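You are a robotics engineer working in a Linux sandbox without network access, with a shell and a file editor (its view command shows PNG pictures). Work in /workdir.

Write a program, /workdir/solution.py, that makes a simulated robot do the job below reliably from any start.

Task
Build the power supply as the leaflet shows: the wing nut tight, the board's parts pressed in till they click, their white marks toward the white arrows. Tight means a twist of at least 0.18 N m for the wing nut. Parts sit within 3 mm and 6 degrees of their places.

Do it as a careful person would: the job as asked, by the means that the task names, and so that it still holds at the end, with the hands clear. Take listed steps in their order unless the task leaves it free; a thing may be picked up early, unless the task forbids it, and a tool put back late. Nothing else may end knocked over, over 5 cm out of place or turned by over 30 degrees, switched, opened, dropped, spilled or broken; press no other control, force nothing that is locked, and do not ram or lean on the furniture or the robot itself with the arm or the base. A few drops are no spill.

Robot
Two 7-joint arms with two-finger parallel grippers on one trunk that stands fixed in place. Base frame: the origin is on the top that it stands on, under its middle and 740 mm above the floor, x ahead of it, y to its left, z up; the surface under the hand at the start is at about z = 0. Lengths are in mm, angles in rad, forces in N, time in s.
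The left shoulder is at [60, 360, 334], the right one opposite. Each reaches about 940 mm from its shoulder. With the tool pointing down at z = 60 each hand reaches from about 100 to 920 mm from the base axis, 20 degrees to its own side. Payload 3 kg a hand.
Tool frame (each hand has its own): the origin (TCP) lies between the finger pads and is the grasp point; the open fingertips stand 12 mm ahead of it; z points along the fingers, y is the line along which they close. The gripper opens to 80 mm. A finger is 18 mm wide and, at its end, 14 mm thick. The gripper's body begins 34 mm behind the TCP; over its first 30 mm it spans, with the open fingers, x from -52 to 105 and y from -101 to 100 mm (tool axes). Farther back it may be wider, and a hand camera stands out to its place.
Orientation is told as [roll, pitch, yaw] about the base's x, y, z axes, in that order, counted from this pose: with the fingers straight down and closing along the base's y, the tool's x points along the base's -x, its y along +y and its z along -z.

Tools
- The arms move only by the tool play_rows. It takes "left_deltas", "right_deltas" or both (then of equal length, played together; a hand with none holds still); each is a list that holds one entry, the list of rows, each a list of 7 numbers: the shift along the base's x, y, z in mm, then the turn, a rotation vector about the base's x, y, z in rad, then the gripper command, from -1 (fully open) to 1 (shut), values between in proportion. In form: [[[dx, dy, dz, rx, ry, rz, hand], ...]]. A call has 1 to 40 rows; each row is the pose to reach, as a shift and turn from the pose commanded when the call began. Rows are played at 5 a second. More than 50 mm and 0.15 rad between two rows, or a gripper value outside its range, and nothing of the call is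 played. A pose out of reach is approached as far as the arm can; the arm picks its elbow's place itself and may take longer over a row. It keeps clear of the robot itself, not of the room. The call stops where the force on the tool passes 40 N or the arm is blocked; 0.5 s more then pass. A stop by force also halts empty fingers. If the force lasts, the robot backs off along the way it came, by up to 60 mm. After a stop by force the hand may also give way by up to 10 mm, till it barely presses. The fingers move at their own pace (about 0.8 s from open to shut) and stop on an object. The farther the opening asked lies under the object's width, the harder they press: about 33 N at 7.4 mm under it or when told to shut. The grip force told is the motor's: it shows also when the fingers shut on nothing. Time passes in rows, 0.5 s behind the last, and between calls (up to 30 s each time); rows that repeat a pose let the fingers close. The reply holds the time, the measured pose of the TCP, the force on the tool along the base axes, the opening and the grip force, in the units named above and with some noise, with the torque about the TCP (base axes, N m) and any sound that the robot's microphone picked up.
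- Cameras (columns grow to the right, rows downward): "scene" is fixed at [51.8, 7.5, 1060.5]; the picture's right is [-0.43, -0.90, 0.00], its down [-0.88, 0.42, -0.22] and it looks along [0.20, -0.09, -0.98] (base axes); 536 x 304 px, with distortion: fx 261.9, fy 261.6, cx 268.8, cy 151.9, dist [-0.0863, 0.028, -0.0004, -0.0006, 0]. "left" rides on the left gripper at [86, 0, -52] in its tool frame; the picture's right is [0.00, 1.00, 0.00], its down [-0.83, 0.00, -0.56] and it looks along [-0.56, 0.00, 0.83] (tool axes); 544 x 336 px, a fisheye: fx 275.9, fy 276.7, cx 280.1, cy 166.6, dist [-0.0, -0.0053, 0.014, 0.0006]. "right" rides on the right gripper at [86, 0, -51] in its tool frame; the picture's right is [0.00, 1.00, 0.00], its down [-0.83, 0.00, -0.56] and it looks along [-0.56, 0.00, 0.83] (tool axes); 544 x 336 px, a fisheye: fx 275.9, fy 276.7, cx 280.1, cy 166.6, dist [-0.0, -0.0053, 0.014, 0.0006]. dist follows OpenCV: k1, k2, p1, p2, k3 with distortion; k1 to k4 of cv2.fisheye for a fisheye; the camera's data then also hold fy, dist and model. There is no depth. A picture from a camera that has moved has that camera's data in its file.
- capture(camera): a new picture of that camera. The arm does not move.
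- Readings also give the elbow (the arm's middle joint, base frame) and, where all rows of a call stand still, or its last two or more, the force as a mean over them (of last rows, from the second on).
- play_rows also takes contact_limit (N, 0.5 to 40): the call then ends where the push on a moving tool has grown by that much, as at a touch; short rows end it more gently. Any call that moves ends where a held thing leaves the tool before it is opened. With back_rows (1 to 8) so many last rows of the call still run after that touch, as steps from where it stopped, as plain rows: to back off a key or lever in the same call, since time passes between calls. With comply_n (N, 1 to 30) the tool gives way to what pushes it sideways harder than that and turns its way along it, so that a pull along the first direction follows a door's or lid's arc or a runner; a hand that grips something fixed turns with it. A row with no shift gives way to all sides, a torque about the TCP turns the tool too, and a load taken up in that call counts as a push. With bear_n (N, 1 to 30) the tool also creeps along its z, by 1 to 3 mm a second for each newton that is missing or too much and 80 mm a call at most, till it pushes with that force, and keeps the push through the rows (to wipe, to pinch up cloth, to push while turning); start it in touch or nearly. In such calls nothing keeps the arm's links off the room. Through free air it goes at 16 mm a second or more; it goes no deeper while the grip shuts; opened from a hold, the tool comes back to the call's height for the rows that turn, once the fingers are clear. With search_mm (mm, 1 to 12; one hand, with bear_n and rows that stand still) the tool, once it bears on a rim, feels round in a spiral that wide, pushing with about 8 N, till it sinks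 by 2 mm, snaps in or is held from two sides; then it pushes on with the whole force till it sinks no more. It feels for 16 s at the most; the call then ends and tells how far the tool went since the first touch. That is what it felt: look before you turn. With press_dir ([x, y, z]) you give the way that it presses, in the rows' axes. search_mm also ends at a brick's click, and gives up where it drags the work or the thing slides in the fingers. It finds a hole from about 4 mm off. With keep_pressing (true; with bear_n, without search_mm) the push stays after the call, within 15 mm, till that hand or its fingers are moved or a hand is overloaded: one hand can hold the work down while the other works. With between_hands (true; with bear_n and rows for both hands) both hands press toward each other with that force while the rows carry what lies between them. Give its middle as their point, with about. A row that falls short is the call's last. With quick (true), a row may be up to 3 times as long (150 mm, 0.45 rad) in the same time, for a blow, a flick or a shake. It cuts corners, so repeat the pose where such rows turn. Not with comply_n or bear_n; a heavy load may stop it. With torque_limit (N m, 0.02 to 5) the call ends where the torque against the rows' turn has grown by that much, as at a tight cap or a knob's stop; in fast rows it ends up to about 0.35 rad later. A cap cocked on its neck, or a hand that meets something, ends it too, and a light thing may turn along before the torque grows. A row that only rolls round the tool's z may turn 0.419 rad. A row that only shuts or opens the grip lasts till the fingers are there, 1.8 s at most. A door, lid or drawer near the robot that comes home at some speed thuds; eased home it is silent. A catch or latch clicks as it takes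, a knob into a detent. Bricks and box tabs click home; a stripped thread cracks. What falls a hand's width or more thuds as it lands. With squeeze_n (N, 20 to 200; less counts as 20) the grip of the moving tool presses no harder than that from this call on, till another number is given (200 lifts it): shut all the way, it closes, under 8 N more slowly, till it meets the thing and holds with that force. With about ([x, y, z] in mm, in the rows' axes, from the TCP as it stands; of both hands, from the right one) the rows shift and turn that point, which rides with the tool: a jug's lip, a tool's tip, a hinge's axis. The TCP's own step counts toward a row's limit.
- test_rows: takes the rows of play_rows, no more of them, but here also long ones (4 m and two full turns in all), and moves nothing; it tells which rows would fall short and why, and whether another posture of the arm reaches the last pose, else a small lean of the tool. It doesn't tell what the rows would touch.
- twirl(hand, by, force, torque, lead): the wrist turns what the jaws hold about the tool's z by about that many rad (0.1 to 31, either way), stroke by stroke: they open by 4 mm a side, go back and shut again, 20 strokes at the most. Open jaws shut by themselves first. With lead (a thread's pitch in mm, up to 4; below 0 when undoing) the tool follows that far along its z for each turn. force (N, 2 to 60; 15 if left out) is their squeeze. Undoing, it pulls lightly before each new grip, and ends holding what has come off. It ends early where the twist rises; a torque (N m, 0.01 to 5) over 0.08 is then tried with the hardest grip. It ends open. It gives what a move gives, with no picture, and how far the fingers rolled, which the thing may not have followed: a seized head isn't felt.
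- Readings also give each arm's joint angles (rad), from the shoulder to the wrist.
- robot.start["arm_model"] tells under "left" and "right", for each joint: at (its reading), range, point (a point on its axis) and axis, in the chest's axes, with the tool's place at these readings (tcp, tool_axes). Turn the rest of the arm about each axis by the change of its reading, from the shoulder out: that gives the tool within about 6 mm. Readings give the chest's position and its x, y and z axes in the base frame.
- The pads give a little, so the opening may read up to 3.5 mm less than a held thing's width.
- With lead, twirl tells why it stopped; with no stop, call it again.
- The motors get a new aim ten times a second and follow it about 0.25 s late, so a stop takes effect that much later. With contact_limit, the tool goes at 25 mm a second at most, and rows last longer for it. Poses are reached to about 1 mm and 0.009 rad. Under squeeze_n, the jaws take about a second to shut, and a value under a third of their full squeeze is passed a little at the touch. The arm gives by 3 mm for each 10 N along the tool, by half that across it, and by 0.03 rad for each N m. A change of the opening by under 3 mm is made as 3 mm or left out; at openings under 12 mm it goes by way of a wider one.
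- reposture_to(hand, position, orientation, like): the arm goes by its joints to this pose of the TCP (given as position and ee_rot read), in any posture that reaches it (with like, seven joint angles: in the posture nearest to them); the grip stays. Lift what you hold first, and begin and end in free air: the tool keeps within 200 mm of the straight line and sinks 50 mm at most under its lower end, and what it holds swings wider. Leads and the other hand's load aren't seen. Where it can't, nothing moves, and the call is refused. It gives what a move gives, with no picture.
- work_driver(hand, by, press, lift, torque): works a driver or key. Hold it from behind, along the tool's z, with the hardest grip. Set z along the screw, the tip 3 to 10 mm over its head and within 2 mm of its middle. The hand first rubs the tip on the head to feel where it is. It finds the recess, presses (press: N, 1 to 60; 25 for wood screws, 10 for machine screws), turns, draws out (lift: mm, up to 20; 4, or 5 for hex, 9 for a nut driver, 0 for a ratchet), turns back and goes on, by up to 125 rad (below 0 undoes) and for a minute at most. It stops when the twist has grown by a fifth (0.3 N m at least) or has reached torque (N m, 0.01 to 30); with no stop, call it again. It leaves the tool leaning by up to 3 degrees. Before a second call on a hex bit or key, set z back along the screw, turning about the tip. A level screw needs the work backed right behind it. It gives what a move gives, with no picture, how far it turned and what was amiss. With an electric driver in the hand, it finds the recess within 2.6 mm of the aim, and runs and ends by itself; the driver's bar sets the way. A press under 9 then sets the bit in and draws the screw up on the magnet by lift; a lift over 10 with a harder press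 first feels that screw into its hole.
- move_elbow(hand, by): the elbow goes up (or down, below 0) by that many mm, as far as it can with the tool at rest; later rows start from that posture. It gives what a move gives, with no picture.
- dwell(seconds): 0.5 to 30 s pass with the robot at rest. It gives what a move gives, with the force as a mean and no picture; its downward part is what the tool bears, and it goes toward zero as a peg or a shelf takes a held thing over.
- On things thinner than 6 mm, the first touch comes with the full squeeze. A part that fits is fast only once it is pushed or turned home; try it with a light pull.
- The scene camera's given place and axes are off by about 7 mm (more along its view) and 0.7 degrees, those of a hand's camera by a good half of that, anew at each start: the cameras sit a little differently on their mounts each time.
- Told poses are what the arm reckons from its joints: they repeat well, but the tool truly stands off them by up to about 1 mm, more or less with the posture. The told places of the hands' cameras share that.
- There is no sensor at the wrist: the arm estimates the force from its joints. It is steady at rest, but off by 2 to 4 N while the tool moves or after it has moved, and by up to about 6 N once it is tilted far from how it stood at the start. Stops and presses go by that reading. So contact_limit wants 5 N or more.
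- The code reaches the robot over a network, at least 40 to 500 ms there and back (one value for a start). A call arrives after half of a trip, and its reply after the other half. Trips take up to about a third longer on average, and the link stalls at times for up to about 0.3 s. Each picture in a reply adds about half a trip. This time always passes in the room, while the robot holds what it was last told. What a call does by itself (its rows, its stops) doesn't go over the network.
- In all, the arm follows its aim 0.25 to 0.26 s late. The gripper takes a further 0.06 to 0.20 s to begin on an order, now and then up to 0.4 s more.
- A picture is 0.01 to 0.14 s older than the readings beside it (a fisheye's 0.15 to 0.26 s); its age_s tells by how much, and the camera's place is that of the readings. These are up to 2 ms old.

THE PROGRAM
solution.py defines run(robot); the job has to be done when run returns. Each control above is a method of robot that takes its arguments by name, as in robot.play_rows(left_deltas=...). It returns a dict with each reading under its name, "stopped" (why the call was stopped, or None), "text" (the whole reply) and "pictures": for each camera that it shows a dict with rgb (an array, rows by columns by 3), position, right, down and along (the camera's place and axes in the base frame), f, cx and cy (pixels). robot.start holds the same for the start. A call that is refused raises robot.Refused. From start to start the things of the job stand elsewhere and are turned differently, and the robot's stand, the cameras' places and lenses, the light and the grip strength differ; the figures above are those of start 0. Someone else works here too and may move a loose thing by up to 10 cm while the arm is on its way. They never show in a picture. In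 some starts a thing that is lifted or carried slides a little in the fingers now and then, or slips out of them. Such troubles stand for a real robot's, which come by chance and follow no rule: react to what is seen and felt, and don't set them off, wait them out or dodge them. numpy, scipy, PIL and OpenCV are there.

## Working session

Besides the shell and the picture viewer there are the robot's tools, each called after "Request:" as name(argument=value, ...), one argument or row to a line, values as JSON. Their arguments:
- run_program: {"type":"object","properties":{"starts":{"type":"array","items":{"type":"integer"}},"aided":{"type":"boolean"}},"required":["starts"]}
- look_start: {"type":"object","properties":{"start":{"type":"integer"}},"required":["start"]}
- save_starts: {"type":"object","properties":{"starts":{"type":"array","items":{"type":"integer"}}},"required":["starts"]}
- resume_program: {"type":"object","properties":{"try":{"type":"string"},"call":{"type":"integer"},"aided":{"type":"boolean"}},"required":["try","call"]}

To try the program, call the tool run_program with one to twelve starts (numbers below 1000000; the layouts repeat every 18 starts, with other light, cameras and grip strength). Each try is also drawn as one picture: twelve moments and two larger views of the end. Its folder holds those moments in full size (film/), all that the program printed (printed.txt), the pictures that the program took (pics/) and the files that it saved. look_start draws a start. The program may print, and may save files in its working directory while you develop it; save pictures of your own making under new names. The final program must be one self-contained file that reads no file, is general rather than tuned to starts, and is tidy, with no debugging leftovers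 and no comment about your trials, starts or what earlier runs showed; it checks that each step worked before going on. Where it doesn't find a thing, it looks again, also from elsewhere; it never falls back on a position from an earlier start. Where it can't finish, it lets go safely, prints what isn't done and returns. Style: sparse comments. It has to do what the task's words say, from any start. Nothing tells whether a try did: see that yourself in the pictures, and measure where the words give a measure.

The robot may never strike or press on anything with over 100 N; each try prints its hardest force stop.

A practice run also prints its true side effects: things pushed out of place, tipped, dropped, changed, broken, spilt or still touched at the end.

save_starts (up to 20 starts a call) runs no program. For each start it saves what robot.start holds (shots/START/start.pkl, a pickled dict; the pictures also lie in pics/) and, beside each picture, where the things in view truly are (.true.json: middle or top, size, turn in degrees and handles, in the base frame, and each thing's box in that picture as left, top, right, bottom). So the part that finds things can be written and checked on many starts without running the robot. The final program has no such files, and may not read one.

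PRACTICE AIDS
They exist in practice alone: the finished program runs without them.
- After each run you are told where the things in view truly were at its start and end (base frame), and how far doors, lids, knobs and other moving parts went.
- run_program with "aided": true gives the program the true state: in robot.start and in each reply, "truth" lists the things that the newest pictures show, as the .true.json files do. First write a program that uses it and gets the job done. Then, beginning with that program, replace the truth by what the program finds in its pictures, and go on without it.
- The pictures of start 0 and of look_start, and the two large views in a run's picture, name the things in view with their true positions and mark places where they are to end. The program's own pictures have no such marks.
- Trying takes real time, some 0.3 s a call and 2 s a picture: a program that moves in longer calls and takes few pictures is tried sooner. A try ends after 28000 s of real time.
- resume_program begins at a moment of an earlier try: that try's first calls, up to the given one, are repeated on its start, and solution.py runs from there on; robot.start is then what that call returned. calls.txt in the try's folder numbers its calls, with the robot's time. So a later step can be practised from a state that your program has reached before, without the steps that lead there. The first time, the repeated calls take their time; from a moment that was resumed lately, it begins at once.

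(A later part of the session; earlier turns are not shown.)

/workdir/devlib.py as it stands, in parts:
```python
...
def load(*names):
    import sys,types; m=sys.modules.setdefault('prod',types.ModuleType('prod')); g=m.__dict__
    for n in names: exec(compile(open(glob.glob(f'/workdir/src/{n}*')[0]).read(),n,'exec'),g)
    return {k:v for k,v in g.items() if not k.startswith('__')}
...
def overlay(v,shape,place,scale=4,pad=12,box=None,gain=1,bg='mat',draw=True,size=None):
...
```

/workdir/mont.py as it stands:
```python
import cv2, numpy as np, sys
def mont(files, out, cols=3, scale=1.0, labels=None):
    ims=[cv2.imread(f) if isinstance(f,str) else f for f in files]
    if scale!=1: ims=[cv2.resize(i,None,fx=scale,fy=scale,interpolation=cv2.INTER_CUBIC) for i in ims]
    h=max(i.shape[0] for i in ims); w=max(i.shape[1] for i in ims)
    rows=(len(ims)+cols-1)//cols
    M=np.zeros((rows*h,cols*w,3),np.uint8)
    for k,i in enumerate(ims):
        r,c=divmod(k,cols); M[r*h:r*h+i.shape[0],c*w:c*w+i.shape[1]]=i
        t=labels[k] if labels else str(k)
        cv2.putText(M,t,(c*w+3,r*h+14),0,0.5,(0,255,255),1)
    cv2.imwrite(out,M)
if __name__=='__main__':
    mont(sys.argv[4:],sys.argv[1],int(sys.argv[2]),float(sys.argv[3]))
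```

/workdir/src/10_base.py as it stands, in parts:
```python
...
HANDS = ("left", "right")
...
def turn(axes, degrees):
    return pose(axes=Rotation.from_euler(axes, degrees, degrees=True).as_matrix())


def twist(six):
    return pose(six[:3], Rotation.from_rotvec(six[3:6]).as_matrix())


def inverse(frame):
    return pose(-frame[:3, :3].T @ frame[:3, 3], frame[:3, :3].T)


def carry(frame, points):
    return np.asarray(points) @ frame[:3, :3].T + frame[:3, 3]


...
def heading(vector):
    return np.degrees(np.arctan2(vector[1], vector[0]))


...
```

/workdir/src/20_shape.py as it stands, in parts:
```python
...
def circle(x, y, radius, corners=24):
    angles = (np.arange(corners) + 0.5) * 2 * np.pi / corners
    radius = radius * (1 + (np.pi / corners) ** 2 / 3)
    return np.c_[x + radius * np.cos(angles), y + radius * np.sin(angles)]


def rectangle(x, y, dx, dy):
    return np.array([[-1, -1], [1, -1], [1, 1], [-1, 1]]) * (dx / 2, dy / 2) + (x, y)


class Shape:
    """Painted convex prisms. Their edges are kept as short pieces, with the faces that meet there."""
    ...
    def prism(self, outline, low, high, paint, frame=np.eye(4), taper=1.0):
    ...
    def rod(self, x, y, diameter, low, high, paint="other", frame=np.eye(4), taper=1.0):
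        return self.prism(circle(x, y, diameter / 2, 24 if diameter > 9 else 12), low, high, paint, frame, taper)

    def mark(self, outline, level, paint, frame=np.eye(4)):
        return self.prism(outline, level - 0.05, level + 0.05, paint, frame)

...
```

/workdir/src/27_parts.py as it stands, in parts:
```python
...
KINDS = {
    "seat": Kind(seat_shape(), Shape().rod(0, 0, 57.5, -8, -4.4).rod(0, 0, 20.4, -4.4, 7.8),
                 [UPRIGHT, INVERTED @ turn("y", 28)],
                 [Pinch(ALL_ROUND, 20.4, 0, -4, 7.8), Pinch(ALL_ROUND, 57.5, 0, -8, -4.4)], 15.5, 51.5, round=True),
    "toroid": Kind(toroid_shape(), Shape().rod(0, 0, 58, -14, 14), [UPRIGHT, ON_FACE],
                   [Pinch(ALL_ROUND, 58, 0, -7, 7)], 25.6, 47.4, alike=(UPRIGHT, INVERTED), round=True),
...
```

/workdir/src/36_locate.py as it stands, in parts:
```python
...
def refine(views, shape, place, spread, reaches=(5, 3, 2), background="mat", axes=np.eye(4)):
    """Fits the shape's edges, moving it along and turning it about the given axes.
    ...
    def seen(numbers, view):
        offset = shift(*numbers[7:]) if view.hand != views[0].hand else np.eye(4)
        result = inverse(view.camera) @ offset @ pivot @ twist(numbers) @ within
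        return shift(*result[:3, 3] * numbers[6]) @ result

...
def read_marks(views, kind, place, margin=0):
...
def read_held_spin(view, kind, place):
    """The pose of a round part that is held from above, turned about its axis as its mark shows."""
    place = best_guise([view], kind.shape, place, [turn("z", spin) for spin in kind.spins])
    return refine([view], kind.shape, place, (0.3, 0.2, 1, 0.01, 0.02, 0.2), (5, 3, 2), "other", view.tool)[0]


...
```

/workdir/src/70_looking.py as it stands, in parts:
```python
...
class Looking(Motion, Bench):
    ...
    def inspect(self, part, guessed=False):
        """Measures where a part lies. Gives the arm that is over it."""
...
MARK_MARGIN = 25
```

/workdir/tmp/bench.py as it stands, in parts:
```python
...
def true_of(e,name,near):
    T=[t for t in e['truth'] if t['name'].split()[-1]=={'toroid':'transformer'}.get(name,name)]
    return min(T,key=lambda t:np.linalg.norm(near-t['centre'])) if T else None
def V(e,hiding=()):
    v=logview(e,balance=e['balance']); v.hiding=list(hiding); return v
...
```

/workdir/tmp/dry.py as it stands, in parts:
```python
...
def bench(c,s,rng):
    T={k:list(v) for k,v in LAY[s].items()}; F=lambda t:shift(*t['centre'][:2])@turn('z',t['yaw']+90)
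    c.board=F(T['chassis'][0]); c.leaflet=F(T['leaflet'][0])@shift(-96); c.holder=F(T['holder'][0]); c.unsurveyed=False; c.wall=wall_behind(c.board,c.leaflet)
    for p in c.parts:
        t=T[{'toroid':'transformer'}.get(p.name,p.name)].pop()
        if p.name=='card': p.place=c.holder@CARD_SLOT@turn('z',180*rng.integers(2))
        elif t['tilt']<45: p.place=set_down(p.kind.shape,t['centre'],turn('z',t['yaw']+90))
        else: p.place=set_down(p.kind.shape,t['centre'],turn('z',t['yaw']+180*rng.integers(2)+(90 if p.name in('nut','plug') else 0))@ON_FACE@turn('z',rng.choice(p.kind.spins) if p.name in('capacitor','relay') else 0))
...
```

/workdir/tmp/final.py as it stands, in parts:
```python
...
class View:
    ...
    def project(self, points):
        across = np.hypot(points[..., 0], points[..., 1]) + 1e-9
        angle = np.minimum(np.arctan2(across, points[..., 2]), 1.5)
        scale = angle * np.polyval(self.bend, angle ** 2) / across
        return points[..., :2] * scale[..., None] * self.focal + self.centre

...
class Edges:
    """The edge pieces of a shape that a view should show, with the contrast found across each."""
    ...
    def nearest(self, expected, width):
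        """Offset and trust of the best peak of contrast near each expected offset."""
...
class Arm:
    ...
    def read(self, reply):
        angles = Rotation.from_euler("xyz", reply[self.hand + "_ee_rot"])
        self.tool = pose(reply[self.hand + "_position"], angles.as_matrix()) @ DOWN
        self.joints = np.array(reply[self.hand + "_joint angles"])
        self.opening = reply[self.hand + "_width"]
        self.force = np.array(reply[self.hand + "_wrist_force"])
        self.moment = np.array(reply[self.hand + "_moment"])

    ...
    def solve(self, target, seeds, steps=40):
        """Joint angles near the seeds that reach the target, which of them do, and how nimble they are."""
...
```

```bash
cd /workdir && cat > tmp/vs.py <<'E'
exec(open('tmp/bench.py').read())
X=[]
for d in sorted(glob.glob('runs/029_*')+glob.glob('runs/030_*')):
    try: L=pickle.load(open(d+'/log.pkl','rb'))
    except Exception: continue
    for i,e in enumerate(L):
        n=e['tag'].split()[-1]
        if n in('capacitor','knob') and e['tag'][:3]=='fit' and not any(e['load']):
            P=[e['board']@f for m,p,f in e['parts'] if m==n and f is not None][-1]
            t=true_of(e,n,P[:3,3]); X.append(('top',d[-2:],i,e,n,P,t))
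        if n in('capacitor','knob') and e['tag'][:3] in('exa','fit','han','pic'):
            for h in (0,1):
                l=e['load'][h]
                if l and l[0]==n and l[1][2,2]<-.9:
                    P=e['tools'][h][0]@l[1]; t=true_of(e,n,P[:3,3])
                    if t and t['tilt']<8: X.append(('own' if HANDS[h]==e['hand'] else 'mate',d[-2:],i,e,n,P,t))
    del L
pickle.dump(X,open('tmp/vs.pkl','wb')); print(len(X),[sum(x[0]==k for x in X) for k in('top','own','mate')])
E
python tmp/vs.py; cat > tmp/vs2.py <<'E'
exec(open('tmp/bench.py').read())
X=pickle.load(open('tmp/vs.pkl','rb'))
for w,s,i,e,n,P,t in X:
    if w!='top': continue
    v=V(e); k=KINDS[n]; E=lambda Q:round((heading(Q[:,0])-t['yaw']-90+180)%360-180,1)
    out=[]
    for a in (-8,0,8):
        Q=P@turn('z',t['yaw']+90-heading(P[:,0])+a)
        Q,sh=refine([v],k.shape,Q,(1,1,2,.02,.02,.03),(6,4,2),'other'); Q=read_marks([v],k,Q,MARK_MARGIN if 'MARK_MARGIN' in globals() else 25)
        Q2=P@turn('z',t['yaw']+90-heading(P[:,0])+a)
        Q2,sh=refine([v],k.shape,Q2,(1,1,1,.01,.01,.2),(6,4,2),'other')
        out.append((E(Q),E(Q2)))
    print(s,i,n,round(heading((inverse(v.tool)@P)[:,0])),t['yaw'],*np.array(out).T)
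E
OMP_NUM_THREADS=1 python tmp/vs2.py
```

```text
140 [39, 96, 5]
19 96 capacitor 124 -92.0 [-2.3 -0.4  6.9] [-0.1  0.1  0.1]
19 116 capacitor -170 -89.0 [-3.2 -2.1  3.7] [-2.2 -2.1  3.3]
19 173 knob -89 -88.0 [-2.1 -1.5 -1.1] [-1.5 -1.5 -1.3]
26 168 capacitor -134 -89.0 [-6.7 -1.6  3.2] [-0.9 -0.7 -1. ]
26 191 capacitor 140 -92.0 [-3.4  1.9  2. ] [2.  2.  2.1]
26 252 knob 120 -92.0 [-1.1 -0.5  0.2] [-0.7 -0.6 -0.5]
27 121 capacitor -126 -87.0 [-1.6 -1.   3.2] [-2.8 -2.7 -2.9]
27 141 capacitor -127 -88.0 [-3.3 -0.7  0.9] [-1.6 -0.3 -0.2]
27 218 knob 147 -89.0 [-0.5 -0.3  0.1] [-0.3 -0.2 -0.2]
32 83 capacitor 150 -91.0 [0.7 1.3 1.5] [1.  1.3 1.3]
32 97 capacitor 148 -91.0 [0.4 1.3 3. ] [1.4 1.4 1.5]
32 151 knob 123 -89.0 [-1.2  0.6  1.5] [0.3 0.4 0.6]
18 93 capacitor 135 -92.0 [0.5 0.8 3. ] [1.7 2.  1.5]
18 113 capacitor 169 -90.0 [-3.1 -1.2 -0.9] [-2.8 -2.8 -2.5]
18 168 knob -120 -88.0 [-1.8 -0.6 -0.3] [-1.3 -0.9 -0.8]
20 72 capacitor 152 -92.0 [-0.4  0.9  2.4] [1.  1.1 1.1]
20 88 capacitor 61 -89.0 [-2.8 -2.   3.5] [-2.3 -2.1 -1.9]
20 176 knob -119 -89.0 [-0.2  0.4  1. ] [0.3 0.5 0.5]
21 77 capacitor -151 -89.0 [-1.  -0.3  1.8] [-0.2 -0.1 -0. ]
21 91 capacitor 149 -91.0 [-1.6  2.4  4. ] [3.3 3.3 3. ]
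21 171 knob -149 -91.0 [0.  0.6 0.8] [0.6 0.6 0.6]
22 75 capacitor 89 -92.0 [-1.7 -1.5  0.2] [-1.2 -0.8 -0.5]
22 95 capacitor -128 -89.0 [-0.6 -0.1  0.2] [ 0.1 -1.5  0.1]
22 163 knob 121 -90.0 [-0.6 -0.3  0. ] [-0.4 -0.3 -0.2]
23 78 capacitor 143 -91.0 [ 0.  -0.1  3.6] [3.  0.9 0.9]
23 92 capacitor 149 -91.0 [0.2 2.2 6. ] [2.3 2.3 2.3]
23 154 knob 122 -90.0 [-0.9 -0.6 -0.1] [-0.6 -0.5 -0.5]
24 72 capacitor 179 -91.0 [-2.9  2.6  2.7] [-2.8  1.8  1. ]
24 88 capacitor 92 -91.0 [2.8 2.3 5.7] [5.3 4.7 5.1]
24 143 knob -180 -90.0 [-0.8 -0.1  0. ] [-0.2 -0.2 -0.1]
25 90 capacitor -144 -88.0 [-4.4  0.   2.6] [-2.  -0.7 -1.7]
25 104 capacitor -119 -87.0 [-0.   0.1  0.5] [-0.2 -0.2 -0.1]
25 178 knob -180 -89.0 [0.6 0.6 0.7] [0.6 0.7 0.7]
30 108 capacitor -94 -82.0 [-14.3  -2.9  -1.5] [-3.2 -3.  -2.9]
30 124 capacitor 148 -90.0 [0.9 1.8 2.8] [2.  2.1 2.1]
30 213 knob 180 -90.0 [0.1 0.2 0.3] [0.2 0.3 0.3]
33 72 capacitor 149 -90.0 [-2.5  1.   3.3] [2.9 2.9 2.9]
33 94 capacitor 147 -90.0 [0.2 0.9 3.1] [1.8 2.6 1.9]
33 182 knob -121 -88.0 [-1.2 -0.7 -0.3] [-1.1 -1.  -0.9]
```

```bash
cd /workdir && cat > tmp/vs3.py <<'E'
exec(open('tmp/bench.py').read())
X=pickle.load(open('tmp/vs.pkl','rb'))
ims=[];lab=[]
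for w,s,i,e,n,P,t in X:
    if (s,i) in (('24',88),('21',91),('30',106),('27',121),('24',87),('21',89)):
        v=V(e); k=KINDS[n]
        Q=P@turn('z',t['yaw']+90-heading(P[:,0]))
        Q,sh=refine([v],k.shape,Q,(1,1,1,.01,.01,.001),(6,4,2),'other')
        S=inverse(v.camera)@Q
        box=carry(np.eye(4),k.shape.corners)
        ims.append(overlay(v,k.shape,S,pad=4,size=430,gain=1.3)); lab.append(f'{s} {i} {w}')
mont(ims,'tmp/a.png',3,labels=lab)
E
python tmp/vs3.py; grep -n "def overlay" -A22 devlib.py; grep -n "def fitdims" -A25 devlib.py
```

```text
14:def overlay(v,shape,place,scale=4,pad=12,box=None,gain=1,bg='mat',draw=True,size=None):
15-    E=Edges(v,shape,place,1,bg); uv=v.project(carry(place,shape.ends[E.index]))
16-    allp=v.project(carry(place,shape.corners if box is None else box)).reshape(-1,2)
17-    x0,y0=np.clip(allp.min(0)-pad,0,[540,330]).astype(int); x1,y1=np.clip(allp.max(0)+pad,[x0+3,y0+3],[544,336]).astype(int)
18-    if size: scale=size/max(x1-x0,y1-y0)
19-    im=np.clip(255*(v.rgb[y0:y1,x0:x1,::-1]/255)**(1/gain),0,255).astype(np.uint8)
20-    im=cv2.resize(im,None,fx=scale,fy=scale,interpolation=cv2.INTER_CUBIC)
21-    if draw:
22-        for a,b in ((uv-[x0,y0]+.5)*scale-.5):
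23-            a,b=a+(b-a)*.25,a+(b-a)*.75
24-            cv2.line(im,tuple((a*16).astype(int).tolist()),tuple((b*16).astype(int).tolist()),(255,0,255),1,cv2.LINE_AA,4)
25-    return cv2.rotate(im,cv2.ROTATE_180)
26-def fitdims(items,build,dims,free,nx,sx,rounds=(5,3,2,2,2),bg='mat',verbose=True,x=None,sd=1.5):
27-    """items: list of (view, locate(x)); joint fit of dims and x"""
28-    dims=dict(dims); x=np.zeros(nx) if x is None else x.copy(); d0=np.array([dims[k] for k in free]); sx=np.array(sx,float)
29-    for reach in rounds:
30-        sh=build(**dims); mids=sh.ends.mean(1); dm=[]
31-        for k in free:
32-            s2=build(**{**dims,k:dims[k]+1e-4}); dm.append((s2.ends.mean(1)-mids)*1e4 if len(s2.ends)==len(mids) else 0*mids)
33-        S=[];J=[]
34-        for v,loc in items:
35-            T=loc(x); E=Edges(v,sh,T,reach+1,bg)
36-            if not len(E.index): continue
26:def fitdims(items,build,dims,free,nx,sx,rounds=(5,3,2,2,2),bg='mat',verbose=True,x=None,sd=1.5):
27-    """items: list of (view, locate(x)); joint fit of dims and x"""
28-    dims=dict(dims); x=np.zeros(nx) if x is None else x.copy(); d0=np.array([dims[k] for k in free]); sx=np.array(sx,float)
29-    for reach in rounds:
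30-        sh=build(**dims); mids=sh.ends.mean(1); dm=[]
31-        for k in free:
32-            s2=build(**{**dims,k:dims[k]+1e-4}); dm.append((s2.ends.mean(1)-mids)*1e4 if len(s2.ends)==len(mids) else 0*mids)
33-        S=[];J=[]
34-        for v,loc in items:
35-            T=loc(x); E=Edges(v,sh,T,reach+1,bg)
36-            if not len(E.index): continue
37-            f=lambda T,P:np.sum((v.project(carry(T,P))-E.spot)*E.across,1)
38-            J.append(np.array([f(loc(x+np.eye(nx)[i]*sx[i]*1e-3),E.points)*1e3 for i in range(nx)]+[f(T,E.points+m[E.index]*sd*1e-3)*1e3 for m in dm]).T); S.append(E)
39-        cuts=np.cumsum([len(e.index) for e in S])[:-1]; J=np.vstack(J); w=np.concatenate([e.weight for e in S]); z=np.zeros(J.shape[1])
40-        z0=np.r_[x/sx,(np.array([dims[k] for k in free])-d0)/sd]
41-        for width in np.geomspace(.7*reach,max(.25*reach,.6),8):
42-            now=J@z; found,trust=np.hstack([e.nearest(a,width) for e,a in zip(S,np.split(now,cuts))])
43-            W=J.T*(trust*w/(.7*width)**2); H=W@J+np.eye(len(z)); z+=np.linalg.solve(H,W@(found-now)-(z+z0))
44-        x=x+z[:nx]*sx
45-        for k,dz in zip(free,z[nx:]): dims[k]+=dz*sd
46-        if verbose: print('rms',np.sqrt(np.sum(trust*(found-now)**2)/trust.sum()).round(3),'share',np.mean(np.minimum(trust/.3,1)).round(2),len(w))
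47-    sig=np.sqrt(np.diag(np.linalg.inv(H)))[nx:]*sd
48-    if verbose: print(', '.join(f'{k}={dims[k]:.2f}'+(f'(±{s:.1f})' if s>.15 else '') for k,s in zip(free,sig)))
49-    return dims,x
50-
51-def logview(e,mount=None,balance=1.0):
```

View /workdir/tmp/a.png

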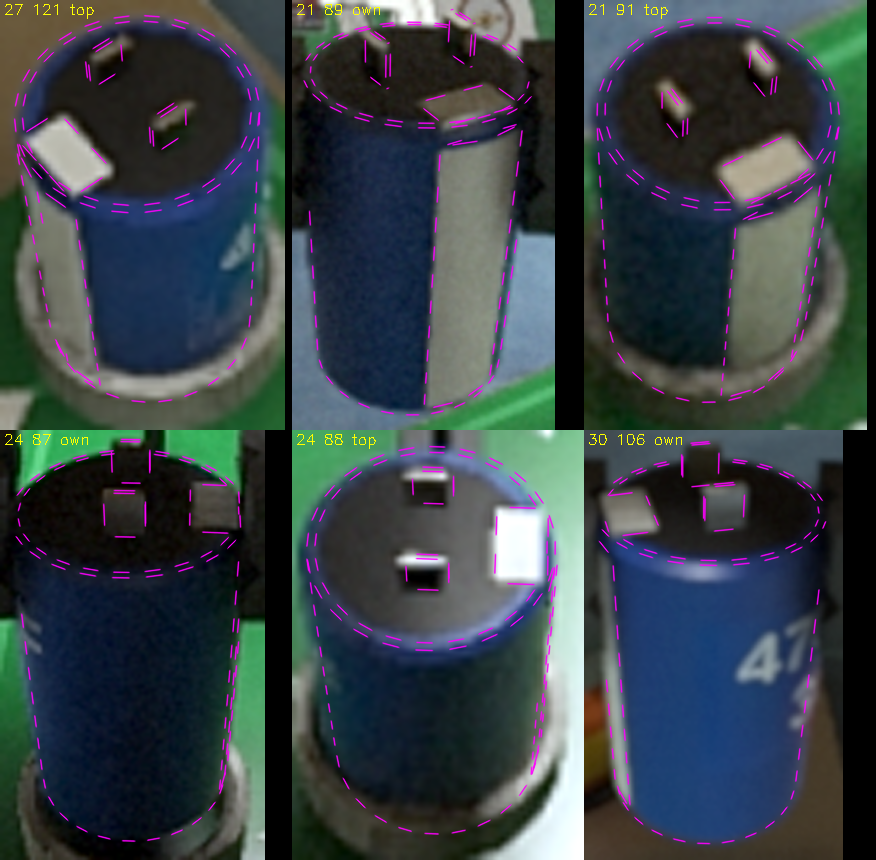

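```bash
cd /workdir && cat src/20_shape.py; sed -n 1,60p src/32_search.py
```

```text
# ---------------------------------------------------------------- shapes

# Colour under the bench's usual light, spread of its hue, spread of its brightness (both as logarithms).
PAINTS = {
    "mat": ((90, 115, 135), 0.07, 0.45), "pcb": ((28, 112, 45), 0.35, 0.45), "trace": ((55, 160, 85), 0.35, 0.45),
    "white": ((205, 200, 185), 0.08, 0.45), "black": ((22, 21, 20), 0.10, 0.65), "hole": ((8, 8, 8), 0.15, 0.60),
    "steel": ((140, 133, 120), 0.09, 0.60), "brass": ((125, 88, 28), 0.24, 0.65), "green": ((42, 110, 45), 0.20, 0.60),
    "orange": ((190, 95, 25), 0.26, 0.60), "blue": ((28, 48, 105), 0.20, 0.50), "red": ((70, 16, 14), 0.25, 0.55),
    "copper": ((130, 50, 15), 0.25, 0.55), "yellow": ((120, 94, 24), 0.22, 0.45), "grey": ((140, 137, 130), 0.06, 0.40),
    "other": ((110, 110, 110), 0.60, 0.90),
}
METALS = ("steel", "brass", "copper")
PAINT = {name: index for index, name in enumerate(PAINTS)}
COLOURS = np.array([colour for colour, _, _ in PAINTS.values()], float)
SHADE_UNKNOWN = np.isin(np.arange(len(PAINTS)), [PAINT["steel"], PAINT["other"]])


def circle(x, y, radius, corners=24):
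    angles = (np.arange(corners) + 0.5) * 2 * np.pi / corners
    radius = radius * (1 + (np.pi / corners) ** 2 / 3)
    return np.c_[x + radius * np.cos(angles), y + radius * np.sin(angles)]


def rectangle(x, y, dx, dy):
    return np.array([[-1, -1], [1, -1], [1, 1], [-1, 1]]) * (dx / 2, dy / 2) + (x, y)


class Shape:
    """Painted convex prisms. Their edges are kept as short pieces, with the faces that meet there."""

    def __init__(self, piece=4.0):
        self.piece = piece
        self.planes, self.starts, self.paints = np.zeros((0, 4)), [], []
        self.ends, self.faces, self.smooth = np.zeros((0, 2, 3)), np.zeros((0, 2, 3)), np.zeros(0, bool)
        self.corners, self.balls = np.zeros((0, 3)), np.zeros((0, 4))

    def prism(self, outline, low, high, paint, frame=np.eye(4), taper=1.0):
        outline = np.asarray(outline, float)
        after = np.roll(outline, -1, 0)
        if np.sum(outline[:, 0] * after[:, 1] - outline[:, 1] * after[:, 0]) < 0:
            return self.prism(outline[::-1], low, high, paint, frame, taper)
        count, axis = len(outline), frame[:3, 2]
        tapered = outline.mean(0) + taper * (outline - outline.mean(0))
        bottom, top = (carry(frame, np.c_[rim, np.full(count, z)]) for rim, z in ((outline, low), (tapered, high)))
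        sides = unit(np.cross(np.roll(top, -1, 0) - top, top - bottom))
        normals, corners = np.vstack([sides, axis, -axis]), np.vstack([bottom, top])
        reach = np.sum(normals * np.vstack([top, top[0], bottom[0]]), 1)
        self.starts.append(len(self.planes))
        self.paints.append(PAINT[paint])
        self.planes = np.vstack([self.planes, np.c_[normals, reach]])
        self.corners = np.vstack([self.corners, corners])
        middle = corners.mean(0)
        self.balls = np.vstack([self.balls, np.r_[middle, np.linalg.norm(corners - middle, axis=1).max()]])
        edges = [(top[i - 1], top[i], sides[i - 1], axis, False) for i in range(count)]
        if high - low > 0.5:
            edges += [(bottom[i - 1], bottom[i], sides[i - 1], -axis, False) for i in range(count)]
            edges += [(bottom[i], top[i], sides[i - 1], sides[i], count > 10) for i in range(count)]
        ends, faces, smooth = [], [], []
        for first, last, face, other_face, rounded in edges:
            stops = np.linspace(first, last, 2 + max(int(np.linalg.norm(last - first) / self.piece - 0.37), 0))
            ends += list(zip(stops[:-1], stops[1:]))
            faces += [(face, other_face)] * (len(stops) - 1)
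            smooth += [rounded] * (len(stops) - 1)
        self.ends, self.faces = np.vstack([self.ends, ends]), np.vstack([self.faces, faces])
        self.smooth = np.r_[self.smooth, smooth]
        return self

    def box(self, x, y, dx, dy, low, high, paint="other", frame=np.eye(4)):
        return self.prism(rectangle(x, y, dx, dy), low, high, paint, frame)

    def rod(self, x, y, diameter, low, high, paint="other", frame=np.eye(4), taper=1.0):
        return self.prism(circle(x, y, diameter / 2, 24 if diameter > 9 else 12), low, high, paint, frame, taper)

    def mark(self, outline, level, paint, frame=np.eye(4)):
        return self.prism(outline, level - 0.05, level + 0.05, paint, frame)

    def distance(self, place, points):
        """How far the points are from the shape at that place, at least."""
        heights = carry(inverse(place), points) @ self.planes[:, :3].T - self.planes[:, 3]
        return np.maximum.reduceat(heights, self.starts, -1).min(-1)

    def cast(self, place, rays):
        """Depth, paint and normal where unit rays from the origin meet the shape at that place."""
        normals = (self.planes[:, :3] @ place[:3, :3].T).astype(np.float32)
        reach = (self.planes[:, 3] + normals @ place[:3, 3]).astype(np.float32)
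        rays, centres = rays.astype(np.float32), carry(place, self.balls[:, :3])
        passing = (centres @ rays.T) ** 2 > (np.sum(centres ** 2, 1) - self.balls[:, 3] ** 2)[:, None]
        depth, paint, face = np.full(len(rays), np.inf), np.zeros(len(rays), int), np.zeros(len(rays), int)
        for first, last, colour, near in zip(self.starts, self.starts[1:] + [None], self.paints, passing):
            index = np.flatnonzero(near)
            if not len(index):
                continue
            slope = normals[first:last] @ rays[index].T + np.float32(1e-12)
            crossing = reach[first:last, None] / slope
            entering = np.where(slope < 0, crossing, -np.inf)
            entry = entering.max(0)
            hit = (entry > 0) & (entry < np.where(slope > 0, crossing, np.inf).min(0)) & (entry < depth[index])
            index = index[hit]
            depth[index], paint[index], face[index] = entry[hit], colour, first + entering[:, hit].argmax(0)
        return depth, paint, normals[face]


def cast(things, rays, background="other"):
    depth, paint = np.full(len(rays), np.inf), np.full(len(rays), PAINT[background])
    normal, owner = np.zeros((len(rays), 3)), np.full(len(rays), -1)
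    for index, (shape, place) in enumerate(things):
        hit, hit_paint, hit_normal = shape.cast(place, rays)
        nearer = hit < depth
        depth[nearer], paint[nearer], normal[nearer] = hit[nearer], hit_paint[nearer], hit_normal[nearer]
        owner[nearer] = index
    return depth, paint, normal, owner



def log_colour(rgb):
    """Brightness and two hue coordinates."""
    red, green, blue = np.moveaxis(np.log(rgb + 6.0), -1, 0)
    return (red + green + blue) / 3, red - green, blue - green


def odds_table():
    """For each paint and colour, the log of how much better that paint explains it than the surroundings do."""
    rgb = (np.indices((LEVELS,) * 3).reshape(3, -1).T * 16 / (LEVELS - 1)) ** 2
    shade, warm, cool = log_colour(rgb)
    noise = 2 * np.sum(1 / (rgb + 6.0) ** 2, -1)
    chances = np.zeros((len(PAINTS), len(rgb)))
    for row, (name, (colour, hue_spread, shade_spread)) in zip(chances, PAINTS.items()):
        gloss = 0 if name in ("mat", "hole", "other") else 1
        for sheen, share in ((0, 0.55), (22, 0.22), (55, 0.12), (110, 0.06), (200, 0.05)):
            lit = np.multiply(colour, 1 + sheen / 28) if name in METALS else np.add(colour, gloss * sheen)
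            usual = log_colour(np.minimum(lit, 255))
            share *= 0.2 if sheen > 100 and name not in METALS else 1
            variance = (hue_spread / (1 + gloss * sheen / 150)) ** 2 + noise
            misfit = ((warm - usual[1]) ** 2 + (cool - usual[2]) ** 2) / variance + ((shade - usual[0]) / shade_spread) ** 2
            row += share * np.exp(-0.5 * misfit) / (variance * shade_spread)
    stray = 0.1 * chances[PAINT["other"]] + 0.02
    odds = np.log((chances + stray) / (0.7 * chances[PAINT["mat"]] + 0.3 * chances.mean(0) + stray))
    odds[PAINT["other"]] = 0
    return np.clip(odds, -3, 3).astype(np.float32).reshape(-1, LEVELS, LEVELS, LEVELS)


LEVELS = 65
ODDS = odds_table()


def lighting(rgb):
    """How bright the light is at each pixel, judged by the mat around it; 1 is usual."""
    small = cv2.resize(rgb, None, fx=0.25, fy=0.25, interpolation=cv2.INTER_AREA)
    mat = COLOURS[PAINT["mat"]]
    light = small.sum(2) / mat.sum()
    hues = np.dstack(log_colour(small)[1:]) - np.dstack(log_colour(light[..., None] * mat)[1:])
    weight = np.exp(-0.5 * np.sum((hues / 0.08) ** 2, 2)) * np.minimum(light / 0.3, 1) ** 2
    near, far = (cv2.GaussianBlur(np.dstack([weight * light, weight]), (0, 0), blur) for blur in (8, 30))
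    total = near + 0.2 * far + 0.003
    return cv2.resize(total[..., 0] / total[..., 1], rgb.shape[1::-1])


def paint_odds(view):
    rgb = cv2.GaussianBlur(view.rgb, (0, 0), 0.6) / lighting(view.rgb)[..., None]
    rgb = np.where(view.glaring, 255, np.minimum(rgb, 255))
    red, green, blue = np.moveaxis(np.rint(np.sqrt(rgb) * (LEVELS - 1) / 16).astype(int), -1, 0)
    return ODDS[:, red, green, blue]


def pixels_over(view, shape, place, samples):
    """A grid of about that many pixels over the shape and a little beyond, and its pitch."""
    outline = view.pixels(carry(place, shape.corners))
    margin = 0.08 * np.ptp(outline, axis=0).min()
    low, high = outline.min(0) - margin, outline.max(0) + margin
    step = max(np.sqrt(np.prod(high - low) / samples), 0.8)
    return grid(*(np.arange(first + step / 2, last, step) for first, last in zip(low, high))), step
```

```bash
cd /workdir && cat > tmp/capfit.py <<'E'
exec(open('tmp/bench.py').read())
X=[x for x in pickle.load(open('tmp/vs.pkl','rb')) if x[4]=='capacitor']
def build(D=24.4,lo=-23.2,sh=16.8,top=18.2,tp=.9,rb=10.3,px=-8.9,pl=5.1,pw=9.1,pz=18.4,sw=5,sr=12.4,slo=-22,shi=16.2,ly=5.15,lw=4,lt=.6,lz=23.4):
    s=Shape().rod(0,0,D,lo,sh,'blue').rod(0,0,D,sh,top,'blue',taper=tp)
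    a=np.linspace(-1,1,4)*sw/sr
    s.prism(np.c_[-sr*np.cos(a),sr*np.sin(a)],slo,shi,'white')
    s.mark(circle(0,0,rb),top,'black').mark(rectangle(px,0,pl,pw),pz,'white')
    return s.box(0,ly,lw,lt,top,lz,'steel').box(0,-ly,lw,lt,top,lz,'steel')
import inspect
dims={k:p.default for k,p in inspect.signature(build).parameters.items()}
items=[];seen=set()
for w,s,i,e,n,P,t in X:
    if w=='mate' or (w=='own' and (e['tag'][:3]!='fit' or (s,i-1) in seen)): continue
    seen.add((s,i)); v=V(e)
    Q=P@turn('z',t['yaw']+90-heading(P[:,0]))
    Q,sh=refine([v],KINDS[n].shape,Q,(1,1,1,.01,.01,.001),(6,4,2),'other')
    items.append((v,inverse(v.camera)@Q,w,s,i))
print(len(items))
# alternate: dims jointly with per-view pose through block elimination
def fit(dims,items,free,rounds=(3,2,2,2)):
    d0=np.array([dims[k] for k in free]); sd=np.array([.05 if k=='tp' else 1. for k in free]); dims=dict(dims)
    Ts=[it[1] for it in items]; xs=np.zeros((len(items),6)); sx=np.array([1,1,1,.012,.012,.006])
    for reach in rounds:
        sh=build(**dims); mids=sh.ends.mean(1); dm=[]
        for k in free:
            s2=build(**{**dims,k:dims[k]+1e-4}); dm.append((s2.ends.mean(1)-mids)*1e4 if len(s2.ends)==len(mids) else 0*mids)
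        S=[];Js=[]
        for j,it in enumerate(items):
            v=it[0]; loc=lambda x:Ts[j]@twist(x); T=loc(xs[j]); E=Edges(v,sh,T,reach+1,'other')
            f=lambda T,P:np.sum((v.project(carry(T,P))-E.spot)*E.across,1)
            J=np.zeros((len(E.index),len(free)+6*len(items)))
            J[:,:len(free)]=np.array([f(T,E.points+m[E.index]*q*1e-3)*1e3 for m,q in zip(dm,sd)]).T
            J[:,len(free)+6*j:len(free)+6*j+6]=np.array([f(loc(xs[j]+np.eye(6)[i]*sx[i]*1e-3),E.points)*1e3 for i in range(6)]).T
            if it[2]=='top': E.weight=E.weight*(E.points[:,2]>-14)
            S.append(E);Js.append(J)
        cuts=np.cumsum([len(e.index) for e in S])[:-1]; J=np.vstack(Js); w=np.concatenate([e.weight for e in S]); z=np.zeros(J.shape[1])
        z0=np.r_[(np.array([dims[k] for k in free])-d0)/sd,(xs/sx).ravel()]
        for width in np.geomspace(.7*reach,max(.25*reach,.6),6):
            now=J@z; found,trust=np.hstack([e.nearest(a,width) for e,a in zip(S,np.split(now,cuts))])
            W=J.T*(trust*w/(.7*width)**2); H=W@J+np.eye(len(z)); z+=np.linalg.solve(H,W@(found-now)-(z+z0))
        xs=xs+z[len(free):].reshape(-1,6)*sx
        for k,dz,q in zip(free,z,sd): dims[k]+=dz*q
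        print('rms',np.sqrt(np.sum(trust*(found-now)**2)/trust.sum()).round(3),'share',np.mean(np.minimum(trust/.3,1)).round(3))
    print(', '.join(f'{k}={dims[k]:.2f}' for k in dims))
    return dims,[T@twist(x) for T,x in zip(Ts,xs)]
dims,Ts=fit(dims,items,[k for k in dims if k not in('lo',)],(3,3,2,2,2))
pickle.dump(dims,open('tmp/capdims.pkl','wb'))
sh=build(**dims)
sel=[j for j,it in enumerate(items) if (it[3],it[4]) in (('24',88),('21',91),('30',106),('27',121),('24',86),('21',89))]
mont([overlay(items[j][0],sh,Ts[j],pad=4,size=430,gain=1.3) for j in sel],'tmp/a.png',3)
E
OMP_NUM_THREADS=2 python tmp/capfit.py
```

```text
52
rms 0.457 share 0.858
rms 0.45 share 0.853
rms 0.371 share 0.806
rms 0.371 share 0.806
rms 0.371 share 0.808
D=25.24, lo=-23.20, sh=15.65, top=18.18, tp=0.86, rb=10.85, px=-9.06, pl=5.13, pw=8.52, pz=18.25, sw=5.04, sr=12.91, slo=-22.65, shi=15.66, ly=5.05, lw=3.82, lt=1.08, lz=22.75
```

View /workdir/tmp/a.png

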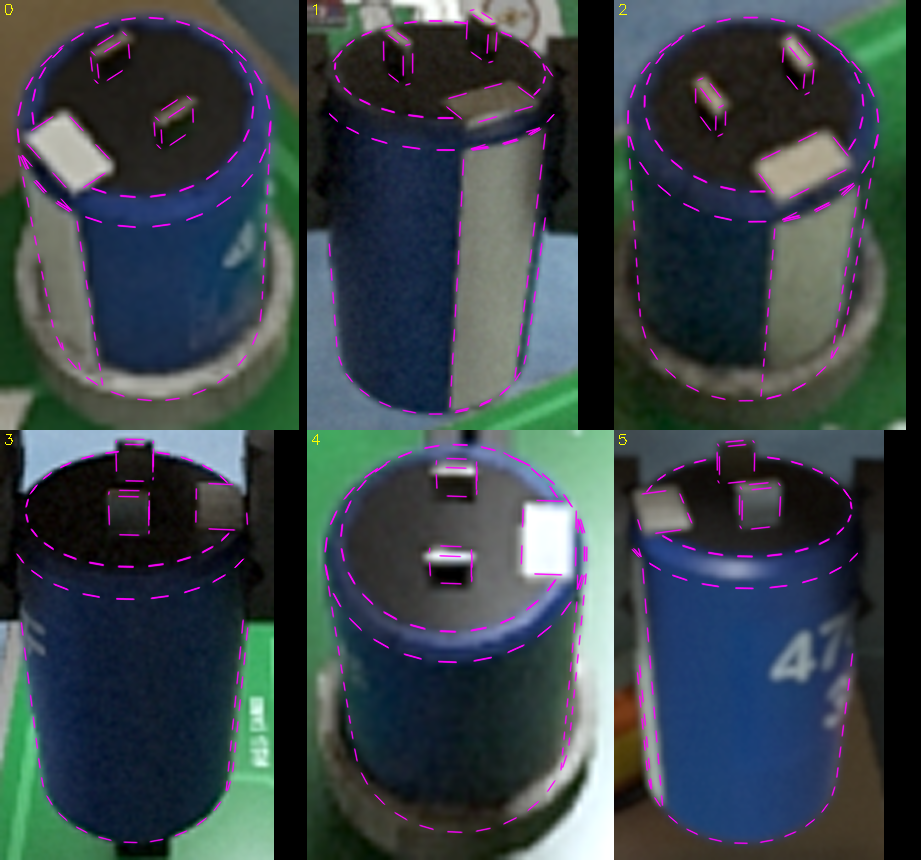

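```bash
cd /workdir && cat > tmp/vs4.py <<'E'
exec(open('tmp/bench.py').read())
import dataclasses, multiprocessing as mp
X=[x for x in pickle.load(open('tmp/vs.pkl','rb')) if x[4]=='capacitor']
print(X[0][6])
src=open('tmp/capfit.py').read(); exec(src[src.index('def build'):src.index('import inspect')])
dims=pickle.load(open('tmp/capdims.pkl','rb'))
K=[KINDS['capacitor'],dataclasses.replace(KINDS['capacitor'],shape=build(**dims))]
def one(x):
    w,s,i,e,n,P,t=x; v=V(e); E=lambda Q:round((heading(Q[:,0])-t['yaw']-90+180)%360-180,1); out=[]
    for k in K:
        o=[]
        for a in (-8,0,8):
            Q=P@turn('z',t['yaw']+90-heading(P[:,0])+a)
            if w=='top': Q,sh=refine([v],k.shape,Q,(1,1,1,.01,.01,.2),(6,4,2),'other')
            elif w=='own':
                Q,sh=refine([v],k.shape,Q,(.3,.2,1.5,.01,.03,.003),(6,3,2),'other',v.tool); Q=read_held_spin(v,k,Q)
            else: Q=read_marks([v],k,Q,25); sh=0
            o.append(E(Q))
        out.append(o)
    return w,s,i,round(heading((inverse(v.tool)@P)[:,0])),round(sh,2),np.array(out),(Q[:3,3]-t['centre'])
with mp.Pool(2) as p: R=p.map(one,X,1)
for w in('top','own','mate'):
    A=np.array([r[5] for r in R if r[0]==w]); print(w,len(A),'rms',np.sqrt((A**2).mean((0,2))),'max',np.abs(A).max((0,2)), np.mean([r[6] for r in R if r[0]==w],0))
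for r in sorted(R,key=lambda r:(r[0],r[3])):
    if np.abs(r[5]).max()>2.4 or abs(r[3])<115: print(*r[:5],*r[5])
E
OMP_NUM_THREADS=1 python tmp/vs4.py
```

```text
{'name': 'can capacitor', 'centre': [421.0, 54.0, 99.0], 'size': [25.0, 25.0, 47.0], 'yaw': -92.0, 'tilt': 2, 'foot_top_z': [75.0, 123.0]}
top 26 rms [2.14 1.  ] max [5.3 3.6] [ 0.49 -0.15  0.16]
own 57 rms [2.53 1.07] max [10.7  5.5] [ 0.04 -0.15  0.98]
mate 4 rms [16.73 47.35] max [ 37.6 145.8] [-0.06 -0.52  0.54]
mate 20 85 -81 0 [0.1 1.4 1.9] [-1.6 -1.   3.7]
mate 22 72 -60 0 [-10.9  14.8  13. ] [-145.8    8.4    7.5]
mate 24 85 -56 0 [-3.  36.8 37.6] [42.3 45.  41.1]
mate 30 105 124 0 [4.2 4.8 5.2] [0.3 0.7 0.8]
own 21 76 -151 0.67 [-2.5 -1.5 -1.7] [-1. -1. -1.]
own 21 75 -150 0.64 [-3.  -0.7 -1.7] [-1. -1. -1.]
own 25 88 -144 0.7 [-3.4 -2.4 -3.3] [-0.5 -0.5 -0.5]
own 25 89 -143 0.67 [-2.7 -1.7 -1.9] [-0.7 -0.7 -0.7]
own 27 119 -127 0.74 [-2.5 -2.4 -2.3] [-0.1 -0.1 -0.1]
own 27 120 -127 0.72 [-2.7 -2.5 -2.5] [-0.2 -0.2 -0.2]
own 25 103 -120 0.73 [-2.9 -2.7 -2.9] [-0.9 -0.8 -0.8]
own 30 106 -94 0.69 [-6.9 -1.7 -7.1] [0.5 0.5 0.5]
own 30 107 -94 0.67 [-10.1  -2.3 -10.7] [1.2 1.1 1.2]
own 30 104 -88 0.61 [-7.9 -2.8 -2.3] [-0.7 -0.7 -0.7]
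own 20 86 61 0.74 [7.6 0.2 2.2] [2.1 1.7 1.8]
own 20 87 61 0.74 [1.  0.8 0.9] [2.1 2.5 2.4]
own 20 84 62 0.71 [0.6 0.4 0.3] [2.6 2.9 3.2]
own 22 71 87 0.78 [4.1 2.6 3.9] [ 1.9 -1.3  2.1]
own 22 73 89 0.75 [2.8 2.9 2.8] [ 0.3  0.2 -0. ]
own 22 74 89 0.73 [3.3 2.5 2.1] [2.4 0.3 1.2]
own 24 84 92 0.71 [5.8 1.2 2. ] [-0.6 -0.7 -0.7]
own 24 86 92 0.75 [1.8 5.9 7.4] [1.4 1.5 1.4]
own 24 87 92 0.74 [6.9 5.2 6.3] [4.3 4.6 5.5]
own 19 94 124 0.75 [2.7 2.5 3.3] [0. 0. 0.]
top 19 116 -170 0.86 [-2.2 -2.1  3.3] [-0.2 -0.2 -0.1]
top 27 121 -126 0.87 [-2.8 -2.7 -2.9] [0.  0.1 0.1]
top 30 108 -94 0.73 [-3.2 -3.  -2.9] [1.7 1.8 2. ]
top 20 88 61 0.79 [-2.3 -2.1 -1.9] [-3.  -0.2 -2.8]
top 22 75 89 0.82 [-1.2 -0.8 -0.5] [-3.6  1.   0.6]
top 24 88 92 0.86 [5.3 4.7 5.1] [0.8 0.6 0.6]
top 23 78 143 0.85 [3.  0.9 0.9] [-0.9 -0.8 -0.8]
top 33 94 147 0.82 [1.8 2.6 1.9] [-0.7 -0.7 -0.7]
top 21 91 149 0.85 [3.3 3.3 3. ] [-0.2 -0.1 -0. ]
top 33 72 149 0.85 [2.9 2.9 2.9] [-0.6 -0.5 -0.5]
top 18 113 169 0.83 [-2.8 -2.8 -2.5] [-0.8 -0.8 -0.7]
top 24 72 179 0.88 [-2.8  1.8  1. ] [-0.1 -0.1 -0.1]
```

```bash
cd /workdir && python - <<'E'
s=open('tmp/capfit.py').read()
s=s.replace("def build(D=24.4,lo=-23.2,sh=16.8,top=18.2,tp=.9,rb=10.3,px=-8.9,pl=5.1,pw=9.1,pz=18.4,sw=5,sr=12.4,slo=-22,shi=16.2,ly=5.15,lw=4,lt=.6,lz=23.4):","def build(D=25.,lo=-22.6,sh=16.1,top=18.6,tp=.86,rb=10.75,px=-9.,pl=5.1,pw=8.5,pz=18.7,sw=5,sr=12.8,slo=-22,shi=16.1,ly=5.,lw=3.8,lt=1.,lz=23.3):")
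s=s.replace("Q,sh=refine([v],KINDS[n].shape,Q,","Q[:3,3]=.5*Q[:3,3]+.5*np.array(t['centre']); Q,sh=refine([v],build(),Q,")
s=s.replace("not in('lo',)","not in('D','lz')")
open('tmp/capfit.py','w').write(s)
E
OMP_NUM_THREADS=2 python tmp/capfit.py; OMP_NUM_THREADS=1 python tmp/vs4.py | grep -v "^top [0-9]* [0-9]\|own .* -1[0-9][0-9] "
```

```text
52
rms 0.428 share 0.866
rms 0.425 share 0.866
rms 0.37 share 0.816
rms 0.37 share 0.815
rms 0.37 share 0.816
D=25.00, lo=-22.56, sh=16.28, top=18.71, tp=0.85, rb=10.63, px=-9.00, pl=5.04, pw=8.42, pz=18.89, sw=5.00, sr=12.82, slo=-21.99, shi=16.34, ly=4.99, lw=3.79, lt=1.10, lz=23.30
{'name': 'can capacitor', 'centre': [421.0, 54.0, 99.0], 'size': [25.0, 25.0, 47.0], 'yaw': -92.0, 'tilt': 2, 'foot_top_z': [75.0, 123.0]}
top 26 rms [2.14 0.74] max [5.3 1.9] [ 0.28 -0.1   0.04]
own 57 rms [2.53 1.33] max [10.7  8.1] [-0.02 -0.14  0.46]
mate 4 rms [16.73 61.61] max [ 37.6 142.7] [-0.06 -0.52  0.54]
mate 20 85 -81 0 [0.1 1.4 1.9] [18.4 18.1  3.6]
mate 22 72 -60 0 [-10.9  14.8  13. ] [-142.7 -139.1   17.6]
mate 24 85 -56 0 [-3.  36.8 37.6] [40.  39.5 41. ]
mate 30 105 124 0 [4.2 4.8 5.2] [0.8 1.2 1.7]
own 30 106 -94 0.69 [-6.9 -1.7 -7.1] [0.7 0.7 0.7]
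own 30 107 -94 0.67 [-10.1  -2.3 -10.7] [0.8 1.1 1.2]
own 30 104 -88 0.59 [-7.9 -2.8 -2.3] [-0.8 -0.8 -0.8]
own 20 86 61 0.75 [7.6 0.2 2.2] [2.3 2.  2.6]
own 20 87 61 0.73 [1.  0.8 0.9] [1.3 1.4 1.3]
own 20 84 62 0.74 [0.6 0.4 0.3] [6.9 5.1 6.4]
own 22 71 87 0.79 [4.1 2.6 3.9] [ 1.3 -1.3  1.8]
own 22 73 89 0.75 [2.8 2.9 2.8] [0.2 0.2 0.3]
own 22 74 89 0.75 [3.3 2.5 2.1] [ 2.6 -0.1  0.7]
own 24 84 92 0.69 [5.8 1.2 2. ] [-0.7 -0.7 -0.7]
own 24 86 92 0.73 [1.8 5.9 7.4] [1.3 1.3 1.3]
own 24 87 92 0.76 [6.9 5.2 6.3] [4.  3.1 8.1]
own 19 94 124 0.75 [2.7 2.5 3.3] [-0.1 -0.  -0.1]
```

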